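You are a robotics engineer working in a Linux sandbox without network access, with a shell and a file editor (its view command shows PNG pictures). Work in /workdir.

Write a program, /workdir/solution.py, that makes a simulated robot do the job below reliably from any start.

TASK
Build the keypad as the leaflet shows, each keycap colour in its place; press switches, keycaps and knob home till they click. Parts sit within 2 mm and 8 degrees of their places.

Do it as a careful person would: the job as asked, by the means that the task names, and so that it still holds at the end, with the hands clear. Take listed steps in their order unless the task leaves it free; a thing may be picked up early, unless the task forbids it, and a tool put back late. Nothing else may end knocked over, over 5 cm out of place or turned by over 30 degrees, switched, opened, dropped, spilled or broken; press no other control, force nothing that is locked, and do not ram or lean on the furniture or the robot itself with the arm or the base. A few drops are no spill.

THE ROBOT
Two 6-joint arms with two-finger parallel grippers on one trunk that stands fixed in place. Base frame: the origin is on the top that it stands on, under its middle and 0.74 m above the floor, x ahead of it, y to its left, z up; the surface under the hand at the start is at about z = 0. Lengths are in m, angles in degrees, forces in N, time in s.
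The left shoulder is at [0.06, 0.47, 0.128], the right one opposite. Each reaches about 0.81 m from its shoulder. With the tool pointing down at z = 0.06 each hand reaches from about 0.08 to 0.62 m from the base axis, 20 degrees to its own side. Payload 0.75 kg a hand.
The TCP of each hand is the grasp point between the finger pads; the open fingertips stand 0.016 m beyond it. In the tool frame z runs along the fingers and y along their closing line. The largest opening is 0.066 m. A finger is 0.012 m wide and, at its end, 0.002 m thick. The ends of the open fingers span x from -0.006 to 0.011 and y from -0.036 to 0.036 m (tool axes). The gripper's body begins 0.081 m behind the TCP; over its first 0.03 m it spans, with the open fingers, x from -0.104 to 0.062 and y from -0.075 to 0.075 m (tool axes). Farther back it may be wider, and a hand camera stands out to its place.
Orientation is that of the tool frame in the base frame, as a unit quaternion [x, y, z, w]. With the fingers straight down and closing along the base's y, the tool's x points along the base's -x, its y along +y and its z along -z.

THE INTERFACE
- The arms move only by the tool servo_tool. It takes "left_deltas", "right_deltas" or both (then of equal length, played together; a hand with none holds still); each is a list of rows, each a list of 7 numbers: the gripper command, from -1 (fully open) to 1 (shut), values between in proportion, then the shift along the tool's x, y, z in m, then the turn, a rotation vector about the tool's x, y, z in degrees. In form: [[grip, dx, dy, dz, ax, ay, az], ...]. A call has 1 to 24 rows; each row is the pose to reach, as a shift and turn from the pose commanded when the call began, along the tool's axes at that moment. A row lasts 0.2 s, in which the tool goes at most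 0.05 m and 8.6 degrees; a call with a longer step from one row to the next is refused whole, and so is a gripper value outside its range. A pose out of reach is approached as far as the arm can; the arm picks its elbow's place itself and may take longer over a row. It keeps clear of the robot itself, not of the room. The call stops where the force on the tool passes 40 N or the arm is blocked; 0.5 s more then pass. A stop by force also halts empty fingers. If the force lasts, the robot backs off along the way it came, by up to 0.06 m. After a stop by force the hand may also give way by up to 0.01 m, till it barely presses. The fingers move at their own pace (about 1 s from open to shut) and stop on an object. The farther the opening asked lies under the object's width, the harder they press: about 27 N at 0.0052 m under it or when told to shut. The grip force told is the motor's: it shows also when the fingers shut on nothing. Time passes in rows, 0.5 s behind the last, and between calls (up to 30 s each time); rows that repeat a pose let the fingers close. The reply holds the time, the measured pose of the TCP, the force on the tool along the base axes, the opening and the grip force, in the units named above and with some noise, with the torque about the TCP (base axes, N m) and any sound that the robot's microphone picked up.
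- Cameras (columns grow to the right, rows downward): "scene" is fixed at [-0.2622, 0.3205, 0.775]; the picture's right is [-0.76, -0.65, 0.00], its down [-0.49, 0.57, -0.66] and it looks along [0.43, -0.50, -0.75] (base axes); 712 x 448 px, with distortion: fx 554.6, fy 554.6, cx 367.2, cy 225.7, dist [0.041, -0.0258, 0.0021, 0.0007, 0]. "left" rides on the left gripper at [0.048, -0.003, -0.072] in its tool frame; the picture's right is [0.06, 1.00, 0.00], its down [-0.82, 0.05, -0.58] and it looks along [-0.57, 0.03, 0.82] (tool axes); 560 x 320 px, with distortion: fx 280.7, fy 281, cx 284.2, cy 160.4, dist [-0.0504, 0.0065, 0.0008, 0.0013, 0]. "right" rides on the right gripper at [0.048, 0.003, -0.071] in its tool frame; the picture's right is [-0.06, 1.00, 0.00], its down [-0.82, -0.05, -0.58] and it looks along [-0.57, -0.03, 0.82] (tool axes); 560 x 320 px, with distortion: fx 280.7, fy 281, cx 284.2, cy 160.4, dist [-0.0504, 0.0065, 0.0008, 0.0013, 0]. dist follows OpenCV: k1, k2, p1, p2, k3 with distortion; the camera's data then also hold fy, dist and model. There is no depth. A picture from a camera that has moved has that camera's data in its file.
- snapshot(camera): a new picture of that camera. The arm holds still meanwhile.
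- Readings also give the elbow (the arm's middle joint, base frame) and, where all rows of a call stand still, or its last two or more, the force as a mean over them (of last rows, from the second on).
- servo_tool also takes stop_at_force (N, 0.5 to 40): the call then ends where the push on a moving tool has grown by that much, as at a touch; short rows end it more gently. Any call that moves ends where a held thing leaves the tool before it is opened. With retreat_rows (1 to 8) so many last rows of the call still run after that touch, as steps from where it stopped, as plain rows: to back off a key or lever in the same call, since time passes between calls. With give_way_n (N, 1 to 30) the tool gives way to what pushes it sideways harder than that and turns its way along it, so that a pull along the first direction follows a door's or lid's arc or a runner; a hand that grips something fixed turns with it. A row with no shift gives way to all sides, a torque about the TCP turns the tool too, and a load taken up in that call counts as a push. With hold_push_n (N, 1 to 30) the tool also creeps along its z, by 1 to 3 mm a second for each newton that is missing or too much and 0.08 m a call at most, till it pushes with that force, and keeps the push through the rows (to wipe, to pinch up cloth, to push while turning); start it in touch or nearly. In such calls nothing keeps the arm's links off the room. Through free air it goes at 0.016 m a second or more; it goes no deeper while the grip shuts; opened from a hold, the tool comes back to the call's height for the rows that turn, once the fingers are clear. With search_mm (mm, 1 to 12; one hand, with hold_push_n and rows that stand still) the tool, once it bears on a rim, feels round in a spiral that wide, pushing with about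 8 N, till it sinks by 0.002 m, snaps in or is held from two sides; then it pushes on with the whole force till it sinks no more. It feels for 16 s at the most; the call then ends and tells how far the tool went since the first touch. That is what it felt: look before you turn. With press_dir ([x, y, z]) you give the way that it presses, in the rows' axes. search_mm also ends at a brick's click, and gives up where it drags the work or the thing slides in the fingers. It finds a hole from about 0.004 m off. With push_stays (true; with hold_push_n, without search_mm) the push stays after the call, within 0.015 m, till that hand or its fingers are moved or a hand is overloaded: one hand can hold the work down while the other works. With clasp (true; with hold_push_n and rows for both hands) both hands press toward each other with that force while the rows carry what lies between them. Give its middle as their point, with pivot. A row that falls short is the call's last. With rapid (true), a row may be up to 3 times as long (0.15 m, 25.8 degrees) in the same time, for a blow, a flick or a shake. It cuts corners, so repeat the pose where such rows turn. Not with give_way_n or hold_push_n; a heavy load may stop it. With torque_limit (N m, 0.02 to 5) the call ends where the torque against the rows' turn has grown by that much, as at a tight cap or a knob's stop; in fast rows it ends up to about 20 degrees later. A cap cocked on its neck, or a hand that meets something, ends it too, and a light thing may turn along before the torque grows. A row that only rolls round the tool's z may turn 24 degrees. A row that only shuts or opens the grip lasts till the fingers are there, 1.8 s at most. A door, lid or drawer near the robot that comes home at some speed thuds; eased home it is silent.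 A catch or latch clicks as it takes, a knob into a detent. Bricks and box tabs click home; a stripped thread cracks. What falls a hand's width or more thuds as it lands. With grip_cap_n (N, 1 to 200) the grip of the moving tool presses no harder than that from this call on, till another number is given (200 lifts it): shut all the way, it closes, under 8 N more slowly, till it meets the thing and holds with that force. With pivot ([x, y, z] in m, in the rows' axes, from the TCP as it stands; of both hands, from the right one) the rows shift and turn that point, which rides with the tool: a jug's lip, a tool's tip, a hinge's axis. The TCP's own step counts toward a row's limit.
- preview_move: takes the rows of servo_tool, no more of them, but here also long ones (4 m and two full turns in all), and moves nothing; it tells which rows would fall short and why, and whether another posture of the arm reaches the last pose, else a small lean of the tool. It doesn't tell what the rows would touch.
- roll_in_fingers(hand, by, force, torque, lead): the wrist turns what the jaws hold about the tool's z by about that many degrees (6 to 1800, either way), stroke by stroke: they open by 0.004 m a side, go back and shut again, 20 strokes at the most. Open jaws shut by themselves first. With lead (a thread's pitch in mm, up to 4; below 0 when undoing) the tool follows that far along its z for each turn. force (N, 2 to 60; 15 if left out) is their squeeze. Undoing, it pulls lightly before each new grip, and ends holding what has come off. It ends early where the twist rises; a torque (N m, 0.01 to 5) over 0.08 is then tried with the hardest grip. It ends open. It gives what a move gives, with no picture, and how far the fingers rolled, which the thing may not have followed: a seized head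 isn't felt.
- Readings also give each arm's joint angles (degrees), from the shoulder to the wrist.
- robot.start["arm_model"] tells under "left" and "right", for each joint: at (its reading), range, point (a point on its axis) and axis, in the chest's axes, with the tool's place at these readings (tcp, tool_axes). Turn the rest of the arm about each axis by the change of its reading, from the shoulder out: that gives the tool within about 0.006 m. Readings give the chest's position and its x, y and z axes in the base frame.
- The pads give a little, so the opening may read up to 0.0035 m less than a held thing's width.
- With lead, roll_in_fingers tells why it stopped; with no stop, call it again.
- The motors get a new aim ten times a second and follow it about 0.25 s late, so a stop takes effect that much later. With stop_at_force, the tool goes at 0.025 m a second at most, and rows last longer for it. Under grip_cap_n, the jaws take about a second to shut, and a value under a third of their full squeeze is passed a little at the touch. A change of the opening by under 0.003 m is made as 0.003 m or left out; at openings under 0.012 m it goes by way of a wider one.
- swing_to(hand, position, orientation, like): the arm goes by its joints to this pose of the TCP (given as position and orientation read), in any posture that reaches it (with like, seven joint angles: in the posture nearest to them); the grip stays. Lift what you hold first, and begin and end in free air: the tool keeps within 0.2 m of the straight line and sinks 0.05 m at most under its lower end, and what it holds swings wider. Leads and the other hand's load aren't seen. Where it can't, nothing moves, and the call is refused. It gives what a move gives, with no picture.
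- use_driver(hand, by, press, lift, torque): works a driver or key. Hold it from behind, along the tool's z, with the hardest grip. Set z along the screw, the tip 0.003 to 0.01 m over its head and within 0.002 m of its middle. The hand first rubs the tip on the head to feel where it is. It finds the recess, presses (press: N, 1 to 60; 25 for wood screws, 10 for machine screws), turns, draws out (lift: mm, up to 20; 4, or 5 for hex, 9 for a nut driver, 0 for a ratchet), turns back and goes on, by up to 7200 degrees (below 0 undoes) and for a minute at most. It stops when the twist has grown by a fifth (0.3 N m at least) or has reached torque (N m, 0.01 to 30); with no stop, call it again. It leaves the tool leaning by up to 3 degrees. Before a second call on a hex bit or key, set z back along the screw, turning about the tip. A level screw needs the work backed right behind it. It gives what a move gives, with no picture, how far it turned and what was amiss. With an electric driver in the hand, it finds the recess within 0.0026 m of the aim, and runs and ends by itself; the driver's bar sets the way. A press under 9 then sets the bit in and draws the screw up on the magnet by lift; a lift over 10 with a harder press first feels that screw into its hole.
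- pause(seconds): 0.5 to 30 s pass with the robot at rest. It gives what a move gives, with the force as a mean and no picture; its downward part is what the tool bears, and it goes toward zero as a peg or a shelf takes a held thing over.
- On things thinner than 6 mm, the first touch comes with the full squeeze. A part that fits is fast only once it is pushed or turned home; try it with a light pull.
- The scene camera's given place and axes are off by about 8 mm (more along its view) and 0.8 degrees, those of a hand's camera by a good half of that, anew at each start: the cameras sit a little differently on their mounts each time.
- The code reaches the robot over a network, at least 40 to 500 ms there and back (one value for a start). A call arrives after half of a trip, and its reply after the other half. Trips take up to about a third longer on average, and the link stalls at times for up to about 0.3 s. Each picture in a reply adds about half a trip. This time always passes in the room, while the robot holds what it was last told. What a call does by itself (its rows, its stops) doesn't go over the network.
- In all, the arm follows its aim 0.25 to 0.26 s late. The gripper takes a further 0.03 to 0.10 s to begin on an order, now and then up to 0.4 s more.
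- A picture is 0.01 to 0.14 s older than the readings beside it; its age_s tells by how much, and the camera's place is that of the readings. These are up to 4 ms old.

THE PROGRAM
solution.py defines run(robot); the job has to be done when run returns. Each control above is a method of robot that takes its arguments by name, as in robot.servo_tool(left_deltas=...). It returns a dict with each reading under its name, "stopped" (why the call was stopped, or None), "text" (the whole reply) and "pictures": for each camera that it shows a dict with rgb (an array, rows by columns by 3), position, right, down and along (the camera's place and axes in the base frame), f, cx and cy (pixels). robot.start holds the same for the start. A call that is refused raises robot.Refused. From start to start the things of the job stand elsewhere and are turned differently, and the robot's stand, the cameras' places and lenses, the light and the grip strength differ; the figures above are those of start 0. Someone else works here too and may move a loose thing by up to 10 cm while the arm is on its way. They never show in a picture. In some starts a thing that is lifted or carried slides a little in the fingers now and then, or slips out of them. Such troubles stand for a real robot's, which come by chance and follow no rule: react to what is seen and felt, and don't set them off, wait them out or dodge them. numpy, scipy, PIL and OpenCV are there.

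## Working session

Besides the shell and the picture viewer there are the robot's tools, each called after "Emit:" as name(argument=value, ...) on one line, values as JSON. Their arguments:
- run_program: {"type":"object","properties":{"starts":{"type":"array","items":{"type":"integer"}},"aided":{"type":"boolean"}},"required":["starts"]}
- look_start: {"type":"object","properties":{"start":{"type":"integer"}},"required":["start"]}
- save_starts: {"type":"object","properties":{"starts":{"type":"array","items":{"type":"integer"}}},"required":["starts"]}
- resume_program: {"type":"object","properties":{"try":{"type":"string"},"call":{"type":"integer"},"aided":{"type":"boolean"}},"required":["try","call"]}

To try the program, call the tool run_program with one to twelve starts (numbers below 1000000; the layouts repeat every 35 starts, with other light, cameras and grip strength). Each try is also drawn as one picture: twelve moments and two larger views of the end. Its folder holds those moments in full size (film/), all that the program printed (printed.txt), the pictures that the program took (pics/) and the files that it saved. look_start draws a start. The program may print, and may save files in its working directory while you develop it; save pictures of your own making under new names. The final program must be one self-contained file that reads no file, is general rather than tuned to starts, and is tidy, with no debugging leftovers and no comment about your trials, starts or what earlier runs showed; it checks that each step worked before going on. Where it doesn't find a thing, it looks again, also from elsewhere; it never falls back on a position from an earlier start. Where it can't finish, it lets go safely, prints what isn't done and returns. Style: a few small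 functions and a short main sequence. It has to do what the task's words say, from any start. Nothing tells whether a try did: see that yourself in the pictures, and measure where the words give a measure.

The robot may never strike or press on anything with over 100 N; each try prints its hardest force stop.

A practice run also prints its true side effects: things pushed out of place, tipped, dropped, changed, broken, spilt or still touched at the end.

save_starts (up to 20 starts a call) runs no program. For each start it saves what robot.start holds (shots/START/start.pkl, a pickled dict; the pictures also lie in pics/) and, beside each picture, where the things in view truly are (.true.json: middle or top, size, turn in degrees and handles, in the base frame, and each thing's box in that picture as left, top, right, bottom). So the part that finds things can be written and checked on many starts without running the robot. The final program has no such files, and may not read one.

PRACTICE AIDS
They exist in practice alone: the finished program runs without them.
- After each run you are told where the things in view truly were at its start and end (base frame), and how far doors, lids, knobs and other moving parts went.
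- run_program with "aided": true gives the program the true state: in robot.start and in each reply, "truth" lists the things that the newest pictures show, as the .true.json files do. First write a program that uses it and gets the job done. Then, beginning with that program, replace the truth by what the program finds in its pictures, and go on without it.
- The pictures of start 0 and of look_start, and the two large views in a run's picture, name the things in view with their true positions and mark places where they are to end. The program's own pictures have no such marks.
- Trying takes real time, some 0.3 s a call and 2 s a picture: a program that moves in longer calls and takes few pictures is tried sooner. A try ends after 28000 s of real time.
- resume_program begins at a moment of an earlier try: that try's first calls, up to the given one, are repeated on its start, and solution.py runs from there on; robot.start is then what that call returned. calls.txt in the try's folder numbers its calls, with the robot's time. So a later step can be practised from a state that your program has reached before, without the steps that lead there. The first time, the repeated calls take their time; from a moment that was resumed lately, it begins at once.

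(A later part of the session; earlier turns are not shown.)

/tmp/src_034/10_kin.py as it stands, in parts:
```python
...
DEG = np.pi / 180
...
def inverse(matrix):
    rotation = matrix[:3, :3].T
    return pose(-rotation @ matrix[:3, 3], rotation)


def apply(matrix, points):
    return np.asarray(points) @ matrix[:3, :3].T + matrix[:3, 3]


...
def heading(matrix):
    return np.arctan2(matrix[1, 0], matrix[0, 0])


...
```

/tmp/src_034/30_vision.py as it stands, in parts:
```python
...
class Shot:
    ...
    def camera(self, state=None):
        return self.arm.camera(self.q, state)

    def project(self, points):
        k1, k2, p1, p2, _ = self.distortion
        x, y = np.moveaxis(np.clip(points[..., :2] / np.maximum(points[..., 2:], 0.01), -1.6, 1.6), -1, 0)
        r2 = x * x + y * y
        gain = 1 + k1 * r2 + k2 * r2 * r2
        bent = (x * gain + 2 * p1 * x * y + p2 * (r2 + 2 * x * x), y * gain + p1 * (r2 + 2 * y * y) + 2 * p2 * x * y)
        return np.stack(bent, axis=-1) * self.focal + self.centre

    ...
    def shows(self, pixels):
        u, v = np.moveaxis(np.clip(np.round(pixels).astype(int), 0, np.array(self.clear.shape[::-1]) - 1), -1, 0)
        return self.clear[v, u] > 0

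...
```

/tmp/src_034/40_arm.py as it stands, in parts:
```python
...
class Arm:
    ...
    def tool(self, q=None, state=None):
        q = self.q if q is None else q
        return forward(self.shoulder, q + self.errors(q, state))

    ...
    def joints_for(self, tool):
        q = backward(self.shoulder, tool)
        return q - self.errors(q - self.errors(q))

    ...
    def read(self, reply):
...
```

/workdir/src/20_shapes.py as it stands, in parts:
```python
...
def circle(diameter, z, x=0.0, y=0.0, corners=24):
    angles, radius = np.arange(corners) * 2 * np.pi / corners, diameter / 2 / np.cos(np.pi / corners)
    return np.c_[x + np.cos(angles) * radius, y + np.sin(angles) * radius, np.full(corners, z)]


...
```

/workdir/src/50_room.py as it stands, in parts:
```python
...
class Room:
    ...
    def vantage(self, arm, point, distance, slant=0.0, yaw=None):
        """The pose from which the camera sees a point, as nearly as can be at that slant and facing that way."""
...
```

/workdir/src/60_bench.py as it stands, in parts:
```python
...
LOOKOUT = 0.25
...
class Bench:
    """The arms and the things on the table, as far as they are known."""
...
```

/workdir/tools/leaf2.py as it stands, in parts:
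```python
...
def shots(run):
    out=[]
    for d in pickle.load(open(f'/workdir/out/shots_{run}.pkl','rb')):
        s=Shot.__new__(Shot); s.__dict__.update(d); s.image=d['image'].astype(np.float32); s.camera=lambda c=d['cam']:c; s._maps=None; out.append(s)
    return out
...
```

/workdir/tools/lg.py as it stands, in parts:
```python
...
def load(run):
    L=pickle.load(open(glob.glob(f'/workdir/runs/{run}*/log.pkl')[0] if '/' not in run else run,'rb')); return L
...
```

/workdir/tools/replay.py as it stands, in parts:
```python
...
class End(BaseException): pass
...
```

View /workdir/out/m.png

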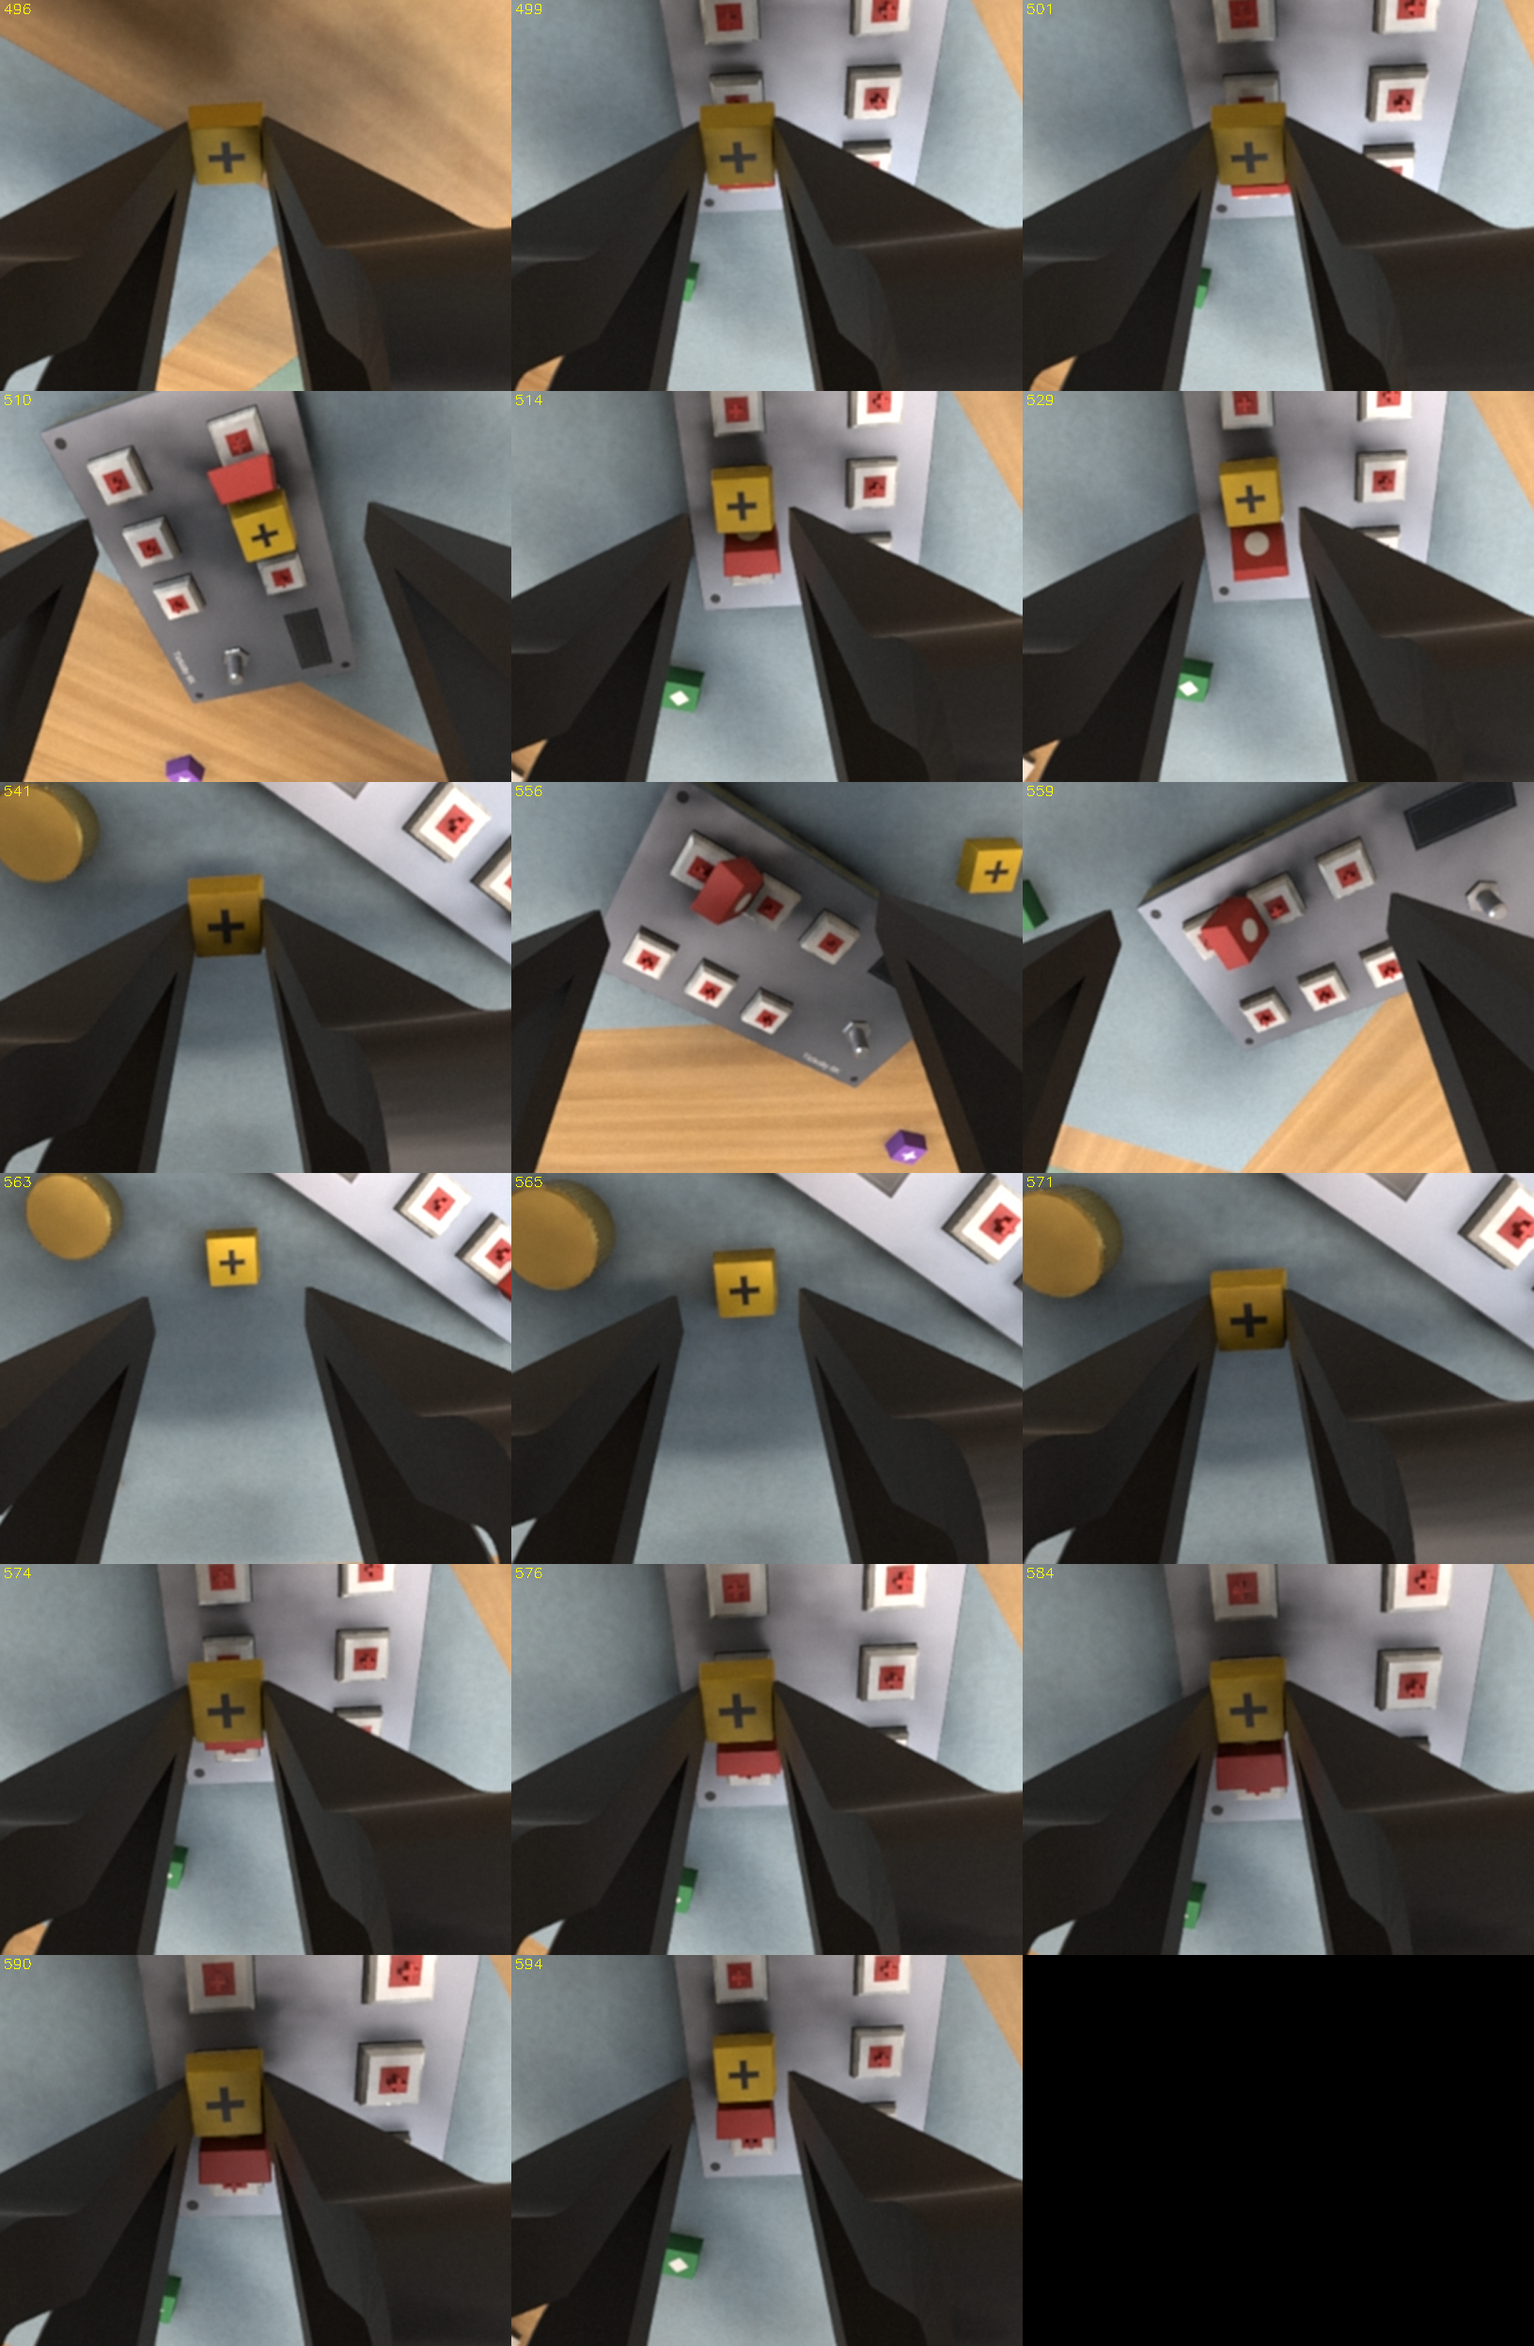

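```bash
cd /workdir; cat tools/rp.py; cat tools/ed.py; cat src/30_vision.py; ls shots | wc -l
```

```text
# replay with hooks: python tools/rp.py RUN hookfile [solution]
import sys,os; sys.path.insert(0,'/workdir/tools')
from replay import *
L=load(sys.argv[1]); os.makedirs('/workdir/out/replay',exist_ok=True); hook=open(sys.argv[2]).read()
sol=sys.argv[3] if len(sys.argv)>3 else '/workdir/solution.py'; src=open(sol).read(); os.chdir('/workdir/out/replay')
g={'__name__':'sol','End':End}; exec(compile(src,sol,'exec'),g); exec(hook,g)
g['Logged'].dump=lambda s: None
try: g['run'](Replay(L))
except End: print('end of log')
def sub(f,a,b):
    s=open('/workdir/src/'+f).read(); assert s.count(a)==1,(f,a,s.count(a)); open('/workdir/src/'+f,'w').write(s.replace(a,b))
def between(f,a,b,new):
    s=open('/workdir/src/'+f).read(); i=s.index(a); j=s.index(b,i) if b else len(s); open('/workdir/src/'+f,'w').write(s[:i]+new+s[j:])


# ---------------------------------------------------------------- pictures

DIRECTIONS = 12


def camera_pose(picture):
    axes = np.array([picture["right"], picture["down"], picture["along"]]).T
    return pose(picture["position"], Rotation.from_matrix(axes).as_matrix())


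def sample(image, pixels):
    pixels = np.asarray(pixels, np.float32)
    return cv2.remap(image, pixels[..., 0], pixels[..., 1], cv2.INTER_CUBIC, borderMode=cv2.BORDER_REPLICATE)


def edge_maps(image, clear):
    """For each of several directions across an edge: how clearly each pixel shows such an edge."""
    smooth = cv2.GaussianBlur(image, (0, 0), 0.8)
    across, down = cv2.Sobel(smooth, -1, 1, 0) / 8, cv2.Sobel(smooth, -1, 0, 1) / 8
    total = np.sum(across ** 2 + down ** 2, axis=2)
    angles = np.arange(DIRECTIONS) * np.pi / DIRECTIONS
    shares = [np.sum((across * np.cos(a) + down * np.sin(a)) ** 2, axis=2) / (total + 1e-3) for a in angles]
    strength = np.sqrt(total) / (np.sqrt(total) + 8)
    return [np.where(clear, share ** 4 * strength - 0.27 * strength, 0).astype(np.float32) for share in shares]


def shifted_scores(maps, pixels, normals, low, size):
    """How well edge points match the maps at every shift from low on, as a table of that size."""
    bins = np.round(np.arctan2(normals[:, 1], normals[:, 0]) * DIRECTIONS / np.pi).astype(int) % DIRECTIONS
    scores = np.zeros((size[1], size[0]), np.float32)
    height, width = maps[0].shape
    for (u, v), direction in zip(np.round(pixels + low).astype(int), bins):
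        left, top, right, bottom = max(u, 0), max(v, 0), min(u + size[0], width), min(v + size[1], height)
        if left < right and top < bottom:
            scores[top - v:bottom - v, left - u:right - u] += maps[direction][top:bottom, left:right]
    return scores


class Shot:
    """A picture from a hand's camera, with the joint readings that go with it."""

    def __init__(self, arm, picture):
        self.arm = arm
        self.image = picture["rgb"].astype(np.float32)
        self.focal, self.centre = np.array([picture["f"], picture["fy"]]), np.array([picture["cx"], picture["cy"]])
        self.distortion = picture["dist"]
        self.q = arm.q
        self.clear = np.zeros(self.image.shape[:2], np.uint8)
        self.clear[3:-3, 3:-3] = 1
        self._maps = None

    def camera(self, state=None):
        return self.arm.camera(self.q, state)

    def project(self, points):
        k1, k2, p1, p2, _ = self.distortion
        x, y = np.moveaxis(np.clip(points[..., :2] / np.maximum(points[..., 2:], 0.01), -1.6, 1.6), -1, 0)
        r2 = x * x + y * y
        gain = 1 + k1 * r2 + k2 * r2 * r2
        bent = (x * gain + 2 * p1 * x * y + p2 * (r2 + 2 * x * x), y * gain + p1 * (r2 + 2 * y * y) + 2 * p2 * x * y)
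        return np.stack(bent, axis=-1) * self.focal + self.centre

    def points_at(self, pixels, heights):
        """Where the rays of pixels come down to these heights."""
        plain = (np.reshape(pixels, (-1, 1, 2)) - self.centre) / self.focal
        plain = cv2.undistortPoints(plain, np.eye(3), np.array(self.distortion))[:, 0]
        camera = self.camera()
        rays = np.c_[plain, np.ones(len(plain))] @ camera[:3, :3].T
        return camera[:3, 3] + rays * ((heights - camera[2, 3]) / np.minimum(rays[:, 2], -0.1))[:, None]

    def shows(self, pixels):
        u, v = np.moveaxis(np.clip(np.round(pixels).astype(int), 0, np.array(self.clear.shape[::-1]) - 1), -1, 0)
        return self.clear[v, u] > 0

    def cover(self, polygon, border=5):
        self.clear, polygon = self.clear.copy(), [np.round(polygon).astype(np.int32)]
        cv2.fillPoly(self.clear, polygon, 0)
        cv2.polylines(self.clear, polygon, True, 0, border)
        self._maps = None

    def cover_solid(self, view, corners, border=5):
        """Covers the convex solid with these corners, which it samples, as they may lie behind the camera."""
        points = apply(view, (corners[:, None] + (corners - corners[:, None]) * np.linspace(0, 1, 9)[:, None, None, None]).reshape(-1, 3))
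        pixels = self.project(points[points[:, 2] > 0.02]).astype(np.float32)
        if len(pixels):
            self.cover(cv2.convexHull(pixels)[:, 0], border)

    def cover_fingers(self):
        for side in (-1, 1):
            corners = finger_outline(self.arm.width, side)
            pixels = self.project(apply(inverse(self.arm.mount()), corners * MM))
            flank, _, _, inner = pixels
            below = inner + 3 * (inner - pixels[2])
            self.cover(np.r_[[flank + (600 * side, 0)], pixels, [below, below + (900 * side, 0)]], border=7)

    def maps(self):
        if self._maps is None:
            self._maps = edge_maps(self.image, self.clear > 0)
        return self._maps

    def trace(self, shape, view):
        """Where a shape's points fall, the directions across their edges, and which are unhidden."""
        points = apply(view, shape.points)
        pixels = self.project(points)
        along = self.project(points + shape.along @ view[:3, :3].T * MM) - pixels
        lengths = np.linalg.norm(along, axis=1)
        broadside = lengths * points[:, 2] > 0.2 * MM * self.focal[0]
        normals = along[:, ::-1] * (1, -1) / (lengths[:, None] + 1e-9)
        return pixels, normals, broadside & shape.unhidden(inverse(view)[:3, 3])

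    def nearest_edges(self, pixels, normals, reach):
        """How far along its normal the clearest edge lies from each pixel, and its contrast."""
        steps = np.arange(-reach - 1.5, reach + 1.6, 0.5)
        lines = pixels[:, None] + normals[:, None] * steps[:, None]
        sideways = normals[:, None, ::-1] * (1, -1)
        colours = sum(sample(self.image, lines + sideways * side) for side in (-1, 0, 1)) / 3
        contrast = np.linalg.norm(colours[:, 4:] - colours[:, :-4], axis=2)
        before, middle, after, steps = contrast[:, :-2], contrast[:, 1:-1], contrast[:, 2:], steps[3:-3]
        merit = ((middle >= before) & (middle >= after)) * np.minimum(middle, 40) * np.exp(-(steps / reach) ** 2)
        best = np.arange(len(pixels)), merit.argmax(axis=1)
        bend = np.minimum(before[best] - 2 * middle[best] + after[best], -1e-6)
        offsets = steps[best[1]] + np.clip(0.25 * (before[best] - after[best]) / bend, -0.5, 0.5)
        return offsets, np.where(merit[best] > 0, middle[best], 0)


# ---------------------------------------------------------------- fitting shapes

class Fit:
    """A shape's pose in a picture: the expected view, bent by a twist until its edges match."""

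    PIXEL_NOISE, EDGE_BIAS = 0.3, 0.2

    def __init__(self, shot, shape, view, prior, twist, reaches=(3.5, 2.5, 2.0, 1.5, 1.5)):
        self.twist, self.covariance, self.support, self.matched = twist, prior, 0.0, 0
        certainty = np.linalg.inv(prior)
        for reach in reaches:
            self.view = view @ from_twist(self.twist)
            pixels, normals, seen = shot.trace(shape, self.view)
            seen &= shot.shows(pixels)
            if seen.sum() < 8:
                self.support, self.matched = 0.0, 0
                return
            offsets, contrast = shot.nearest_edges(pixels[seen], normals[seen], reach)
            slopes = self.slopes(shot, shape.points[seen], normals[seen])
            misses = offsets
            for _ in range(3):
                weights = self.weights(shape.edge_of[seen], contrast, misses / (0.3 * reach))
                self.covariance = np.linalg.inv(slopes.T @ (slopes * weights[:, None]) + certainty)
                step = self.covariance @ (slopes.T @ (weights * offsets) - certainty @ self.twist)
                misses = offsets - slopes @ step
            self.view = self.view @ from_twist(step)
            self.twist = to_twist(inverse(view) @ self.view)
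        hits, marked = (np.abs(misses) < 0.8) & (contrast > 10), shape.marked[seen]
        self.matched, self.support = hits.sum(), (hits.mean() + hits[marked].sum() / max(marked.sum(), 4)) / 2

    def slopes(self, shot, points, normals):
        """How far each edge point moves across its edge for each component of a twist."""
        placed = apply(self.view, points)
        pull = np.c_[normals, -np.sum(normals * placed[:, :2], axis=1) / placed[:, 2]] * shot.focal[0] / placed[:, 2:]
        pull = pull @ self.view[:3, :3]
        return np.c_[pull, np.cross(points, pull)]

    def weights(self, edge_of, contrast, misses):
        """Faint and stray points count less, and the points of one edge share an error."""
        weights = np.clip((contrast - 6) / 20, 0, 1) / (1 + misses ** 2) ** 2 / self.PIXEL_NOISE ** 2
        return weights / (1 + np.bincount(edge_of, weights)[edge_of] * self.EDGE_BIAS ** 2)


def rough_twists(shot, shape, view, prior, tries=40, keep=3):
    """The twists within the prior at which the shape lies best on the picture's edges."""
    pixels, _, seen = shot.trace(shape, view)
    inside = np.all((pixels > -30) & (pixels < np.array(shot.clear.shape[::-1]) + 30), axis=1) & seen
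    if inside.sum() < 8:
        return []
    middle = shape.points[inside].mean(axis=0)
    slide = np.array([shot.project(apply(view @ from_twist(step), middle)) for step in np.eye(6) * 1e-5])
    slide = (slide - shot.project(apply(view, middle))).T / 1e-5
    spread = slide @ prior @ slide.T
    to_shift = prior @ slide.T @ np.linalg.inv(spread)
    reach = int(min(3.5 * np.sqrt(spread.diagonal().max()) + 2, 60))
    shifts = np.mgrid[-reach:reach + 1, -reach:reach + 1][::-1].reshape(2, -1).T
    unlikely = 0.002 * inside.sum() * np.sum(shifts @ np.linalg.inv(spread + np.eye(2)) * shifts, axis=1)
    draws = np.random.default_rng(0).multivariate_normal(np.zeros(6), 1.5 * prior, tries)
    found = []
    for twist in [np.zeros(6), *(draws - draws @ slide.T @ to_shift.T)]:
        pixels, normals, seen = shot.trace(shape, view @ from_twist(twist))
        scores = shifted_scores(shot.maps(), pixels[seen], normals[seen], -reach, (2 * reach + 1,) * 2).ravel() - unlikely
        start = view @ from_twist(twist + to_shift @ shifts[scores.argmax()])
        wanted = shot.project(apply(view @ from_twist(twist), middle)) + shifts[scores.argmax()]
        start[:2, 3] += (wanted - shot.project(apply(start, middle))) * apply(start, middle)[2] / shot.focal
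        found.append((scores.max(), to_twist(inverse(view) @ start)))
    return [twist for _, twist in sorted(found, key=lambda item: -item[0])[:keep]]


def best_fit(shot, shape, view, prior, tries=12):
    """The best of the fits from several beginnings; after a wide search, also of one that may jump to farther edges."""
    def merit(fit):
        return fit.matched * fit.support

    best = max((Fit(shot, shape, view, prior, twist) for twist in [np.zeros(6), *rough_twists(shot, shape, view, prior, tries)]), key=merit)
    return best if tries < 40 else max(best, Fit(shot, shape, view, prior, best.twist, (6, 5, 4, 3, 2, 1.5, 1.5)), key=merit)


# ---------------------------------------------------------------- what is known

class Estimate:
    """One Kalman filter for the errors of both arms and the places of all things."""

    def __init__(self):
        self.mean, self.covariance = np.zeros(0), np.zeros((0, 0))

    def add(self, spread):
        index = len(self.mean) + np.arange(len(spread))
        self.mean, self.covariance = np.pad(self.mean, (0, len(spread))), np.pad(self.covariance, (0, len(spread)))
        self.blur(index, spread)
        return index

    def blur(self, index, spread):
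        self.covariance[index, index] += np.square(spread)

    def restart(self, index, spread):
        self.mean[index] = self.covariance[index] = self.covariance[:, index] = 0
        self.blur(index, spread)

    def predict(self, placing, index):
        """A pose that depends on these entries, the covariance of its twist, and that with all entries."""
        expected = placing(self.mean)
        back, slopes = inverse(expected), np.zeros((6, len(self.mean)))
        for entry in index:
            change = back @ placing(self.mean + 1e-6 * (np.arange(len(self.mean)) == entry))
            slopes[:, entry] = np.r_[change[:3, 3], change[2, 1], change[0, 2], change[1, 0]] / 1e-6
        return expected, slopes @ self.covariance @ slopes.T, self.covariance @ slopes.T

    def correct(self, prior, link, twist, posterior):
        gain = link @ np.linalg.inv(prior)
        self.mean = self.mean + gain @ twist
        self.covariance = self.covariance - gain @ (prior - posterior) @ gain.T


def spread(sideways, height, lean, turn):
    """Standard deviations for a twist, from mm and degrees."""
    return np.array([sideways * MM, sideways * MM, height * MM, lean * DEG, lean * DEG, turn * DEG])


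class Thing:
    """Something with a known shape, placed in the base frame or, while held, in a tool's frame."""

    SLACK = np.diag(spread(0.1, 0.2, 0.15, 0.05) ** 2)

    def __init__(self, estimate, shape, fewest_points=15):
        self.estimate, self.shape, self.fewest_points = estimate, shape, fewest_points
        self.index = estimate.add(np.zeros(6))
        self.origin, self.holder = np.eye(4), None

    def put(self, origin, doubt, holder=None):
        self.origin, self.holder = origin, holder
        self.estimate.restart(self.index, doubt)

    def place(self, state=None):
        return self.origin @ from_twist((self.estimate.mean if state is None else state)[self.index])

    def expected_in(self, shot):
        def view(state):
            camera = shot.arm.mount(state) if self.holder else shot.camera(state)
            return inverse(camera) @ self.place(state)

        view, prior, link = self.estimate.predict(view, np.r_[shot.arm.index, self.index])
        return view, prior + self.SLACK, link

    def observe(self, shot, support=0.6, tries=12):
        """Learns from the thing's look in a picture; gives the fit, or None if it is not where expected."""
        view, prior, link = self.expected_in(shot)
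        fit = best_fit(shot, self.shape, view, prior, tries)
        if fit.support < support or fit.matched < self.fewest_points or fit.twist @ np.linalg.solve(prior, fit.twist) > 40:
            return None
        self.estimate.correct(prior, link, fit.twist, fit.covariance)
        return fit
35
```

```bash
cd /workdir; for s in 42 57; do echo == $s; grep -n "found\|hints\|stance\|RESCUE\|LOST\|BLOCKED" runs/037_start$s/printed.txt | cut -c1-170 | head -60; done
```

```text
== 42
10:  64   76.3 found blue keycap 1.71 [ 294.05 -346.67]
11:  64   76.3 found green keycap 1.59 [ 327.4  -289.84]
12:  64   76.3 found white keycap 1.56 [ 252.62 -338.64]
13:  64   76.3 found purple keycap 1.38 [ 225.35 -438.02]
14:  64   76.3 found switch 1.39 [246.58  63.54]
15:  64   76.3 found knob 1.11 [  77.36 -204.74]
16:  64   76.3 found switch 1.05 [ 251.26 -144.31]
17:  64   76.3 found switch 0.89 [ 345.84 -128.03]
18:  64   76.3 found switch 0.79 [374.84  86.27]
19:  64   76.3 found yellow keycap 0.69 [ 275.55 -219.73]
20:  64   76.3 found switch 0.72 [ 214.58 -252.4 ]
21:  64   76.3 found switch 0.70 [119.58 -73.67]
51: 127  163.8 stance switch 1.27 [202.43 -24.13  18.  ] rpy [ 0.  0. 30.] 0.00
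52: 127  163.8 RESCUE switch right 0.00 0.35 Choice(cost=np.float64(0.3549151055895637), turn=np.float64(0.0), skew=0.0, play=11) 0.00
62: 163  210.8 found switch 0.36 [271.63 -99.28]
178: 355  466.8 hints [(np.float64(1.43), array([222.84, -12.93,  25.  ])), (np.float64(1.15), array([200.31, -23.52,  25.  ])), (np.float64(1.05), array([194.3, -70.4,  
179: 371  486.2 stance red keycap 0.01 [223.62 -12.17  18.  ] rpy [ 0.  0. 30.] 97.00
180: 380  500.0 stance red keycap 0.17 [196.97 -20.97  18.  ] rpy [  0.   0. 120.] 97.00
181: 383  505.0 hints [(np.float64(0.89), array([239.52, -49.69,  25.  ])), (np.float64(0.64), array([216.99, -60.18,  25.  ])), (np.float64(0.61), array([194.58, -70.87,
182: 393  514.9 hints [(np.float64(0.93), array([216.53, -60.  ,  25.  ])), (np.float64(0.92), array([194.01, -71.02,  25.  ])), (np.float64(0.78), array([238.91, -48.98,
183: 402  530.2 stance red keycap 0.06 [219.65 -60.96  18.  ] rpy [  0.   0. -70.] 97.00
184: 418  548.2 stance red keycap 0.07 [196.54 -73.09  18.  ] rpy [  0.   0. -70.] 97.00
185: 421  552.8 hints [(np.float64(1.04), array([238.65, -49.2 ,  25.  ])), (np.float64(0.78), array([176.15, -34.09,  25.  ]))]
186: 430  567.0 stance red keycap 0.48 [237.09 -47.15  18.  ] rpy [  0.   0. 110.] 97.00
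187: 440  576.0 hints [(np.float64(1.15), array([175.74, -34.17,  25.  ])), (np.float64(0.86), array([238.58, -49.4 ,  25.  ]))]
188: 449  590.3 stance red keycap 0.23 [178.93 -34.46  18.  ] rpy [ 0.  0. 20.] 97.00
189: 452  594.4 hints [(np.float64(0.62), array([238.27, -49.15,  25.  ]))]
190: 455  600.6 hints []
191: 458  605.1 hints []
192: 461  609.9 hints []
193: 464  614.1 hints [(np.float64(1.08), array([  48.73, -325.48,    7.  ]))]
194: 474  626.4 stance red keycap 2.60 [  45.76 -329.01    0.  ] rpy [ 0.  0. 80.] 0.00
195: 529  629.8 RESCUE red keycap right -29.00 2.05 Choice(cost=np.float64(1.9773243145707977), turn=np.float64(0.0), skew=np.float64(-0.5934119456780721), play=11) -14.0
201: 552  666.6 found red keycap 0.36 [270.83 -98.09]
226: 588  716.1 LOST yellow keycap
227: 591  720.0 found yellow keycap 0.39 [ 310.73 -132.65]
== 57
10:  64   92.3 found green keycap 1.49 [ 231.8  -247.87]
11:  64   92.3 found blue keycap 1.29 [ 243.48 -441.12]
12:  64   92.3 found switch 1.19 [267.26 165.85]
13:  64   92.3 found switch 1.03 [284.12 -77.26]
14:  64   92.3 found switch 1.01 [376.41  57.4 ]
15:  64   92.3 found red keycap 0.89 [ 293.5  -190.86]
16:  64   92.3 found purple keycap 0.49 [ 189.61 -411.46]
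17:  64   92.3 found yellow keycap 0.39 [ 307.89 -245.33]
18:  64   92.3 found knob 0.35 [ 244.23 -484.81]
19:  64   92.3 found switch 0.36 [109.09  88.54]
20:  64   92.3 found switch 0.28 [221.6  204.22]
21:  64   92.3 found switch 0.21 [ 117.29 -144.22]
248: 410  649.8 hints [(np.float64(1.44), array([156.23,  18.64,  25.  ])), (np.float64(1.41), array([179.47,  27.14,  25.  ])), (np.float64(1.32), array([188.18,  45.19,
249: 419  668.3 stance white keycap 0.27 [156.88  20.46  18.  ] rpy [  0.   0. 110.] 97.00
250: 435  690.7 stance white keycap 0.86 [178.83  29.14  18.  ] rpy [  0.   0. 110.] 97.00
251: 438  695.0 hints [(np.float64(1.5), array([180.59,  26.78,  25.  ])), (np.float64(1.21), array([186.12, -34.52,   7.  ])), (np.float64(0.26), array([309.41, 130.23, 
252: 454  715.8 stance white keycap 0.27 [180.27  26.35  18.  ] rpy [   0.    0. -170.] 65.00
253: 463  731.8 stance white keycap -0.93 [188.6  -35.12   9.  ] rpy [  0.   0. 100.] 65.00
254: 473  745.6 hints [(np.float64(1.11), array([119.69,  23.09,  25.  ]))]
255: 483  763.2 stance white keycap 0.33 [127.21  24.55  33.  ] rpy [  0.   0. -70.] 97.00
256: 486  767.8 hints [(np.float64(1.68), array([153.81, -44.27,   7.  ])), (np.float64(1.6), array([121.22, -52.65,  25.  ])), (np.float64(1.17), array([226.55,  11.22, 
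257: 503  793.4 stance white keycap -0.43 [151.07 -40.84  18.  ] rpy [  0.   0. 100.] 97.00
258: 519  813.6 stance white keycap -0.34 [123.87 -46.15  15.  ] rpy [ 0.  0. 20.] 180.00
259: 522  819.1 hints []
260: 525  823.9 hints [(np.float64(1.56), array([100.03,  -5.61,   7.  ]))]
261: 535  840.1 stance white keycap -1.17 [106.75 -11.35  18.  ] rpy [   0.    0. -100.] 30.00
262: 538  844.8 hints []
263: 541  849.6 hints [(np.float64(2.36), array([439.51,  69.6 ,   7.  ])), (np.float64(2.19), array([436.12,  36.12,   7.  ])), (np.float64(2.08), array([ 456.54, -112.0
264: 559  879.5 stance white keycap -0.25 [439.38  64.63   0.  ] rpy [  0.   0. -20.] 65.00
265: 575  903.4 stance white keycap 0.87 [438.98  23.27   0.  ] rpy [0. 0. 0.] 97.00
266: 579  911.2 hints [(np.float64(1.29), array([423.36, 167.54,   7.  ])), (np.float64(0.6), array([289.65, 262.5 ,   7.  ]))]
267: 598  942.6 stance white keycap 0.38 [436.08 171.17   0.  ] rpy [ 0.  0. 80.] 97.00
268: 604  954.1 hints [(np.float64(1.39), array([ 190.06, -126.89,    7.  ])), (np.float64(1.37), array([ 190.  , -107.28,    7.  ])), (np.float64(1.34), array([ 190.07, 
269: 613  972.5 stance white keycap -0.66 [ 187.28 -120.03    3.  ] rpy [0. 0. 0.] 97.00
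270: 629  994.0 stance white keycap -0.96 [ 186.39 -115.74    0.  ] rpy [0. 0. 0.] 65.00
271: 632  998.5 hints [(np.float64(1.4), array([  93.39, -348.63,    7.  ])), (np.float64(0.95), array([ 189.84, -167.45,    7.  ]))]
272: 642 1013.3 stance white keycap 2.47 [  93.84 -357.35    0.  ] rpy [ 0.  0. 40.] 0.00
273: 655 1017.1 RESCUE white keycap right -22.00 1.69 Choice(cost=np.float64(1.6713959228636106), turn=np.float64(0.0), skew=np.float64(0.4363323129985824), play=11) -14.
279: 680 1060.8 found white keycap 0.25 [265.23 -92.82]
```

```bash
cd /workdir; ls shots/7 shots/7/pics; python - <<'E'
import json,glob
print(open(glob.glob('/workdir/shots/7/pics/*scene.true.json')[0]).read()[:700])
E
cat > /tmp/cov.py <<'E'
import json,glob
_sp=Bench.spot_parts
def spot_parts(self,shots):
    x,y=np.meshgrid(np.arange(0.6,-0.1,-0.002),np.arange(0.4,-0.65,-0.002),indexing='ij')
    cnt=np.zeros(x.shape); best=np.full(x.shape,9.)
    for s in shots:
        ok=np.ones(x.shape,bool)
        for dx,dy in((.009,.009),(-.009,.009),(.009,-.009),(-.009,-.009)):
            p=apply(inverse(s.camera()),np.stack([x+dx,y+dy,0*x+.01],-1)); ok&=s.shows(s.project(p))&(p[...,2]>0.03)
        d=np.linalg.norm(p,axis=-1); cnt+=ok&(d<0.36); best=np.where(ok,np.minimum(best,d),best)
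        print(s.camera()[:3,3].round(2),s.camera()[:3,2].round(2),round(heading(s.arm.tool(s.q))/DEG))
    im=cv2.applyColorMap(np.uint8(cnt.clip(0,4)*63),cv2.COLORMAP_VIRIDIS); im=cv2.resize(im,None,fx=2,fy=2,interpolation=0)
    for f in glob.glob('/workdir/shots/*/pics/*scene.true.json'):
        T=json.load(open(f)); T=T if isinstance(T,list) else T.get('things',T)
        for t in T:
            n=t.get('name',t.get('what','')); 
            if any(k in n for k in('switch','keycap','knob')):
                p=t.get('middle',t.get('top')); cv2.circle(im,(int((0.4-p[1])*1000),int((0.6-p[0])*1000)),4,(0,0,255),-1)
    cv2.imwrite('/workdir/out/cov.png',im); raise End()
Bench.spot_parts=spot_parts
E
python tools/rp.py 037_start42 /tmp/cov.py | tail -14
```

```text
shots/7:
pics
start.pkl

shots/7/pics:
000_left.json
000_left.png
000_left.true.json
000_right.json
000_right.png
000_right.true.json
000_scene.json
000_scene.png
000_scene.true.json
{"time_s": 0.0, "things": [{"name": "keypad case", "centre": [0.23, -0.033, 0.016], "size": [0.132, 0.078, 0.032], "yaw": 24.0, "tilt": 0, "foot_top_z": [0.0, 0.032], "box": [245, 302, 348, 372]}, {"name": "key switch", "centre": [0.344, -0.126, 0.008], "size": [0.016, 0.016, 0.015], "yaw": 140.0, "tilt": 0, "foot_top_z": [0.0, 0.015], "box": [298, 267, 307, 277]}, {"name": "red keycap", "centre": [0.048, -0.328, 0.005], "size": [0.018, 0.018, 0.01], "yaw": -12.0, "tilt": 0, "foot_top_z": [0.0, 0.01], "box": [509, 303, 525, 317]}, {"name": "key switch", "centre": [0.118, -0.073, 0.008], "size": [0.016, 0.016, 0.015], "yaw": -127.0, "tilt": 0, "foot_top_z": [0.0, 0.015], "box": [361, 362, 372
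  64   76.3 leaflet 0.17 [ 416. -134.    0.] rpy [0. 0. 3.] 0.07
  64   76.3 wall 0.48 -582.00 58.00
[ 0.4  -0.45  0.26] [ 0.06  0.13 -0.99] -101
[ 0.4  -0.25  0.26] [ 0.01  0.15 -0.99] -81
[ 0.4  -0.05  0.26] [-0.13  0.07 -0.99] -21
[ 0.37 -0.03  0.18] [ 0.19  0.81 -0.55] -100
[0.23 0.   0.21] [ 0.18  0.68 -0.71] -100
[ 0.25 -0.05  0.26] [-0.04  0.15 -0.99] -61
[ 0.25 -0.25  0.26] [ 0.13  0.12 -0.98] -121
[ 0.25 -0.45  0.26] [ 0.12  0.1  -0.99] -121
[ 0.1  -0.25  0.26] [ 0.14  0.12 -0.98] -121
[ 0.1  -0.05  0.26] [ 0.19  0.01 -0.98] -161
[ 0.2  -0.01  0.18] [-0.39  0.74 -0.56] -60
...................................................................................................................................................................................................................................................................................................................................................................................................................................................................................................................................................................................................................................................................................................................................................................................................................................................................................................................................................................................................................................................................................................................................................................................................................................................................................................................................................................................................................................................................................................................................................................................................................................................................................................................................................................................................................................................................................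.....................................................................................................................................................................................................................................................................................................................................................................................................................................................................................................................................................................................................................................................................................................................................................................................................................Traceback (most recent call last):
  File "/workdir/tools/rp.py", line 8, in <module>
    try: g['run'](Replay(L))
         ~~~~~~~~^^^^^^^^^^^
  File "/workdir/solution.py", line 1995, in run
    try: _run(robot)
         ~~~~^^^^^^^
  File "/workdir/solution.py", line 1946, in run
    job.bench.survey()
    ~~~~~~~~~~~~~~~~^^
  File "/workdir/solution.py", line 1467, in survey
    self.spot_parts(shots)
    ~~~~~~~~~~~~~~~^^^^^^^
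  File "<string>", line 18, in spot_parts
TypeError: 'NoneType' object is not subscriptable
```

```bash
cd /workdir; sed -i "s/t.get('middle',t.get('top'))/t['centre']/" /tmp/cov.py; python tools/rp.py 037_start42 /tmp/cov.py | tail -1 | cut -c2590-
```

```text
(no output)
```

View /workdir/out/cov.png

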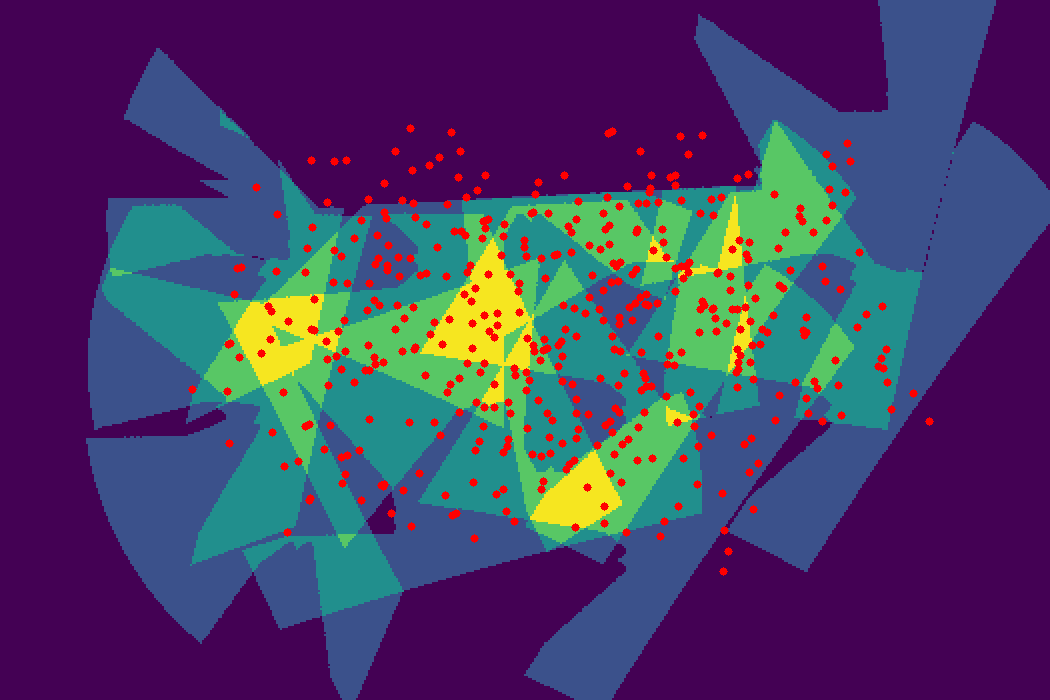

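```bash
cd /workdir; cat > /tmp/cov2.py <<'E'
import json,glob
PTS=np.array([t['centre'] for f in glob.glob('/workdir/shots/*/pics/*scene.true.json') for t in json.load(open(f))['things'] if any(k in t['name'] for k in('switch','keycap','knob'))])
def spot_case(self,shots,views):
    x,y=np.meshgrid(np.arange(0.6,-0.1,-0.004),np.arange(0.4,-0.65,-0.004),indexing='ij')
    s=copy(shots[0]); arm=self.arm; ims=[]
    base=[(x_, y_) for x_, way in ((0.40, 1), (0.25, -1), (0.10, 1)) for y_ in (-0.45, -0.25, -0.05, 0.15)[::way]]
    sets={'now':[p for p in base if p!=(0.10,-0.45)],
      'a':[(0.05,-0.35) if p==(0.10,-0.45) else p for p in base],
      'b':[(0.4,-0.45),(0.4,-0.25),(0.4,-0.05),(0.4,0.15),(0.25,0.2),(0.25,0.0),(0.25,-0.17),(0.25,-0.35),(0.2,-0.5),(0.05,-0.35),(0.1,-0.2),(0.1,-0.05),(0.1,0.15)],
      'c':[(x_, y_) for x_, ys in ((0.40,(-0.45,-0.25,-0.05,0.15)),(0.27,(0.2,0.02,-0.16,-0.34)),(0.2,(-0.52,)),(0.06,(-0.35,-0.2)),(0.1,(-0.05,0.15))) for y_ in ys]}
    for name,spots in sets.items():
        arm.q=shots[0].q; cnt=np.zeros(x.shape); pc=np.zeros(len(PTS))
        def sees(X,Y):
            ok=np.ones(X.shape,bool)
            for dx,dy in((.009,.009),(-.009,.009),(.009,-.009),(-.009,-.009)):
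                p=apply(inverse(s.camera()),np.stack([X+dx,Y+dy,0*X+.01],-1)); ok&=s.shows(s.project(p))&(p[...,2]>0.03)
            return ok&(np.linalg.norm(p,axis=-1)<0.36)
        for spot in spots:
            tool=self.room.vantage(arm,np.r_[spot,0.01],LOOKOUT)
            if tool is None: print('none',spot); continue
            arm.q=s.q=arm.joints_for(tool); cnt+=sees(x,y); pc+=sees(PTS[:,0],PTS[:,1])
        print(name,np.bincount(pc.astype(int)),PTS[pc==0,:2].tolist())
        im=cv2.applyColorMap(np.uint8(cnt.clip(0,4)*63),cv2.COLORMAP_VIRIDIS); im=cv2.resize(im,None,fx=2.5,fy=2.5,interpolation=0)
        for p in PTS: cv2.circle(im,(int((0.4-p[1])*625),int((0.6-p[0])*625)),2,(0,0,255),-1)
        ims.append(im)
    cv2.imwrite('/workdir/out/cov.png',np.vstack([np.hstack(ims[:2]),np.hstack(ims[2:])])); raise End()
Bench.spot_case=spot_case
E
python tools/rp.py 037_start42 /tmp/cov2.py | cut -c1-400 | grep -v '^\.\.\.'
```

```text
now [  3  85 183 146  26   9] [[0.179, -0.529], [0.048, -0.328], [0.029, -0.323]]
a [  1  82 183 145  29  12] [[0.179, -0.529]]
b [  8  82 122 129  86  23   2] [[0.142, 0.059], [0.15, 0.076], [0.126, 0.055], [0.333, -0.422], [0.176, 0.091], [0.1, 0.039], [0.144, 0.053], [0.117, 0.058]]
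c [ 17  75 146 112  87  15] [[0.296, -0.245], [0.329, -0.39], [0.311, -0.44], [0.142, 0.059], [0.15, 0.076], [0.126, 0.055], [0.297, -0.257], [0.319, -0.425], [0.333, -0.422], [0.297, -0.235], [0.176, 0.091], [0.1, 0.039], [0.293, -0.229], [0.303, -0.24], [0.144, 0.053], [0.117, 0.058], [0.295, -0.248]]
end of log
```

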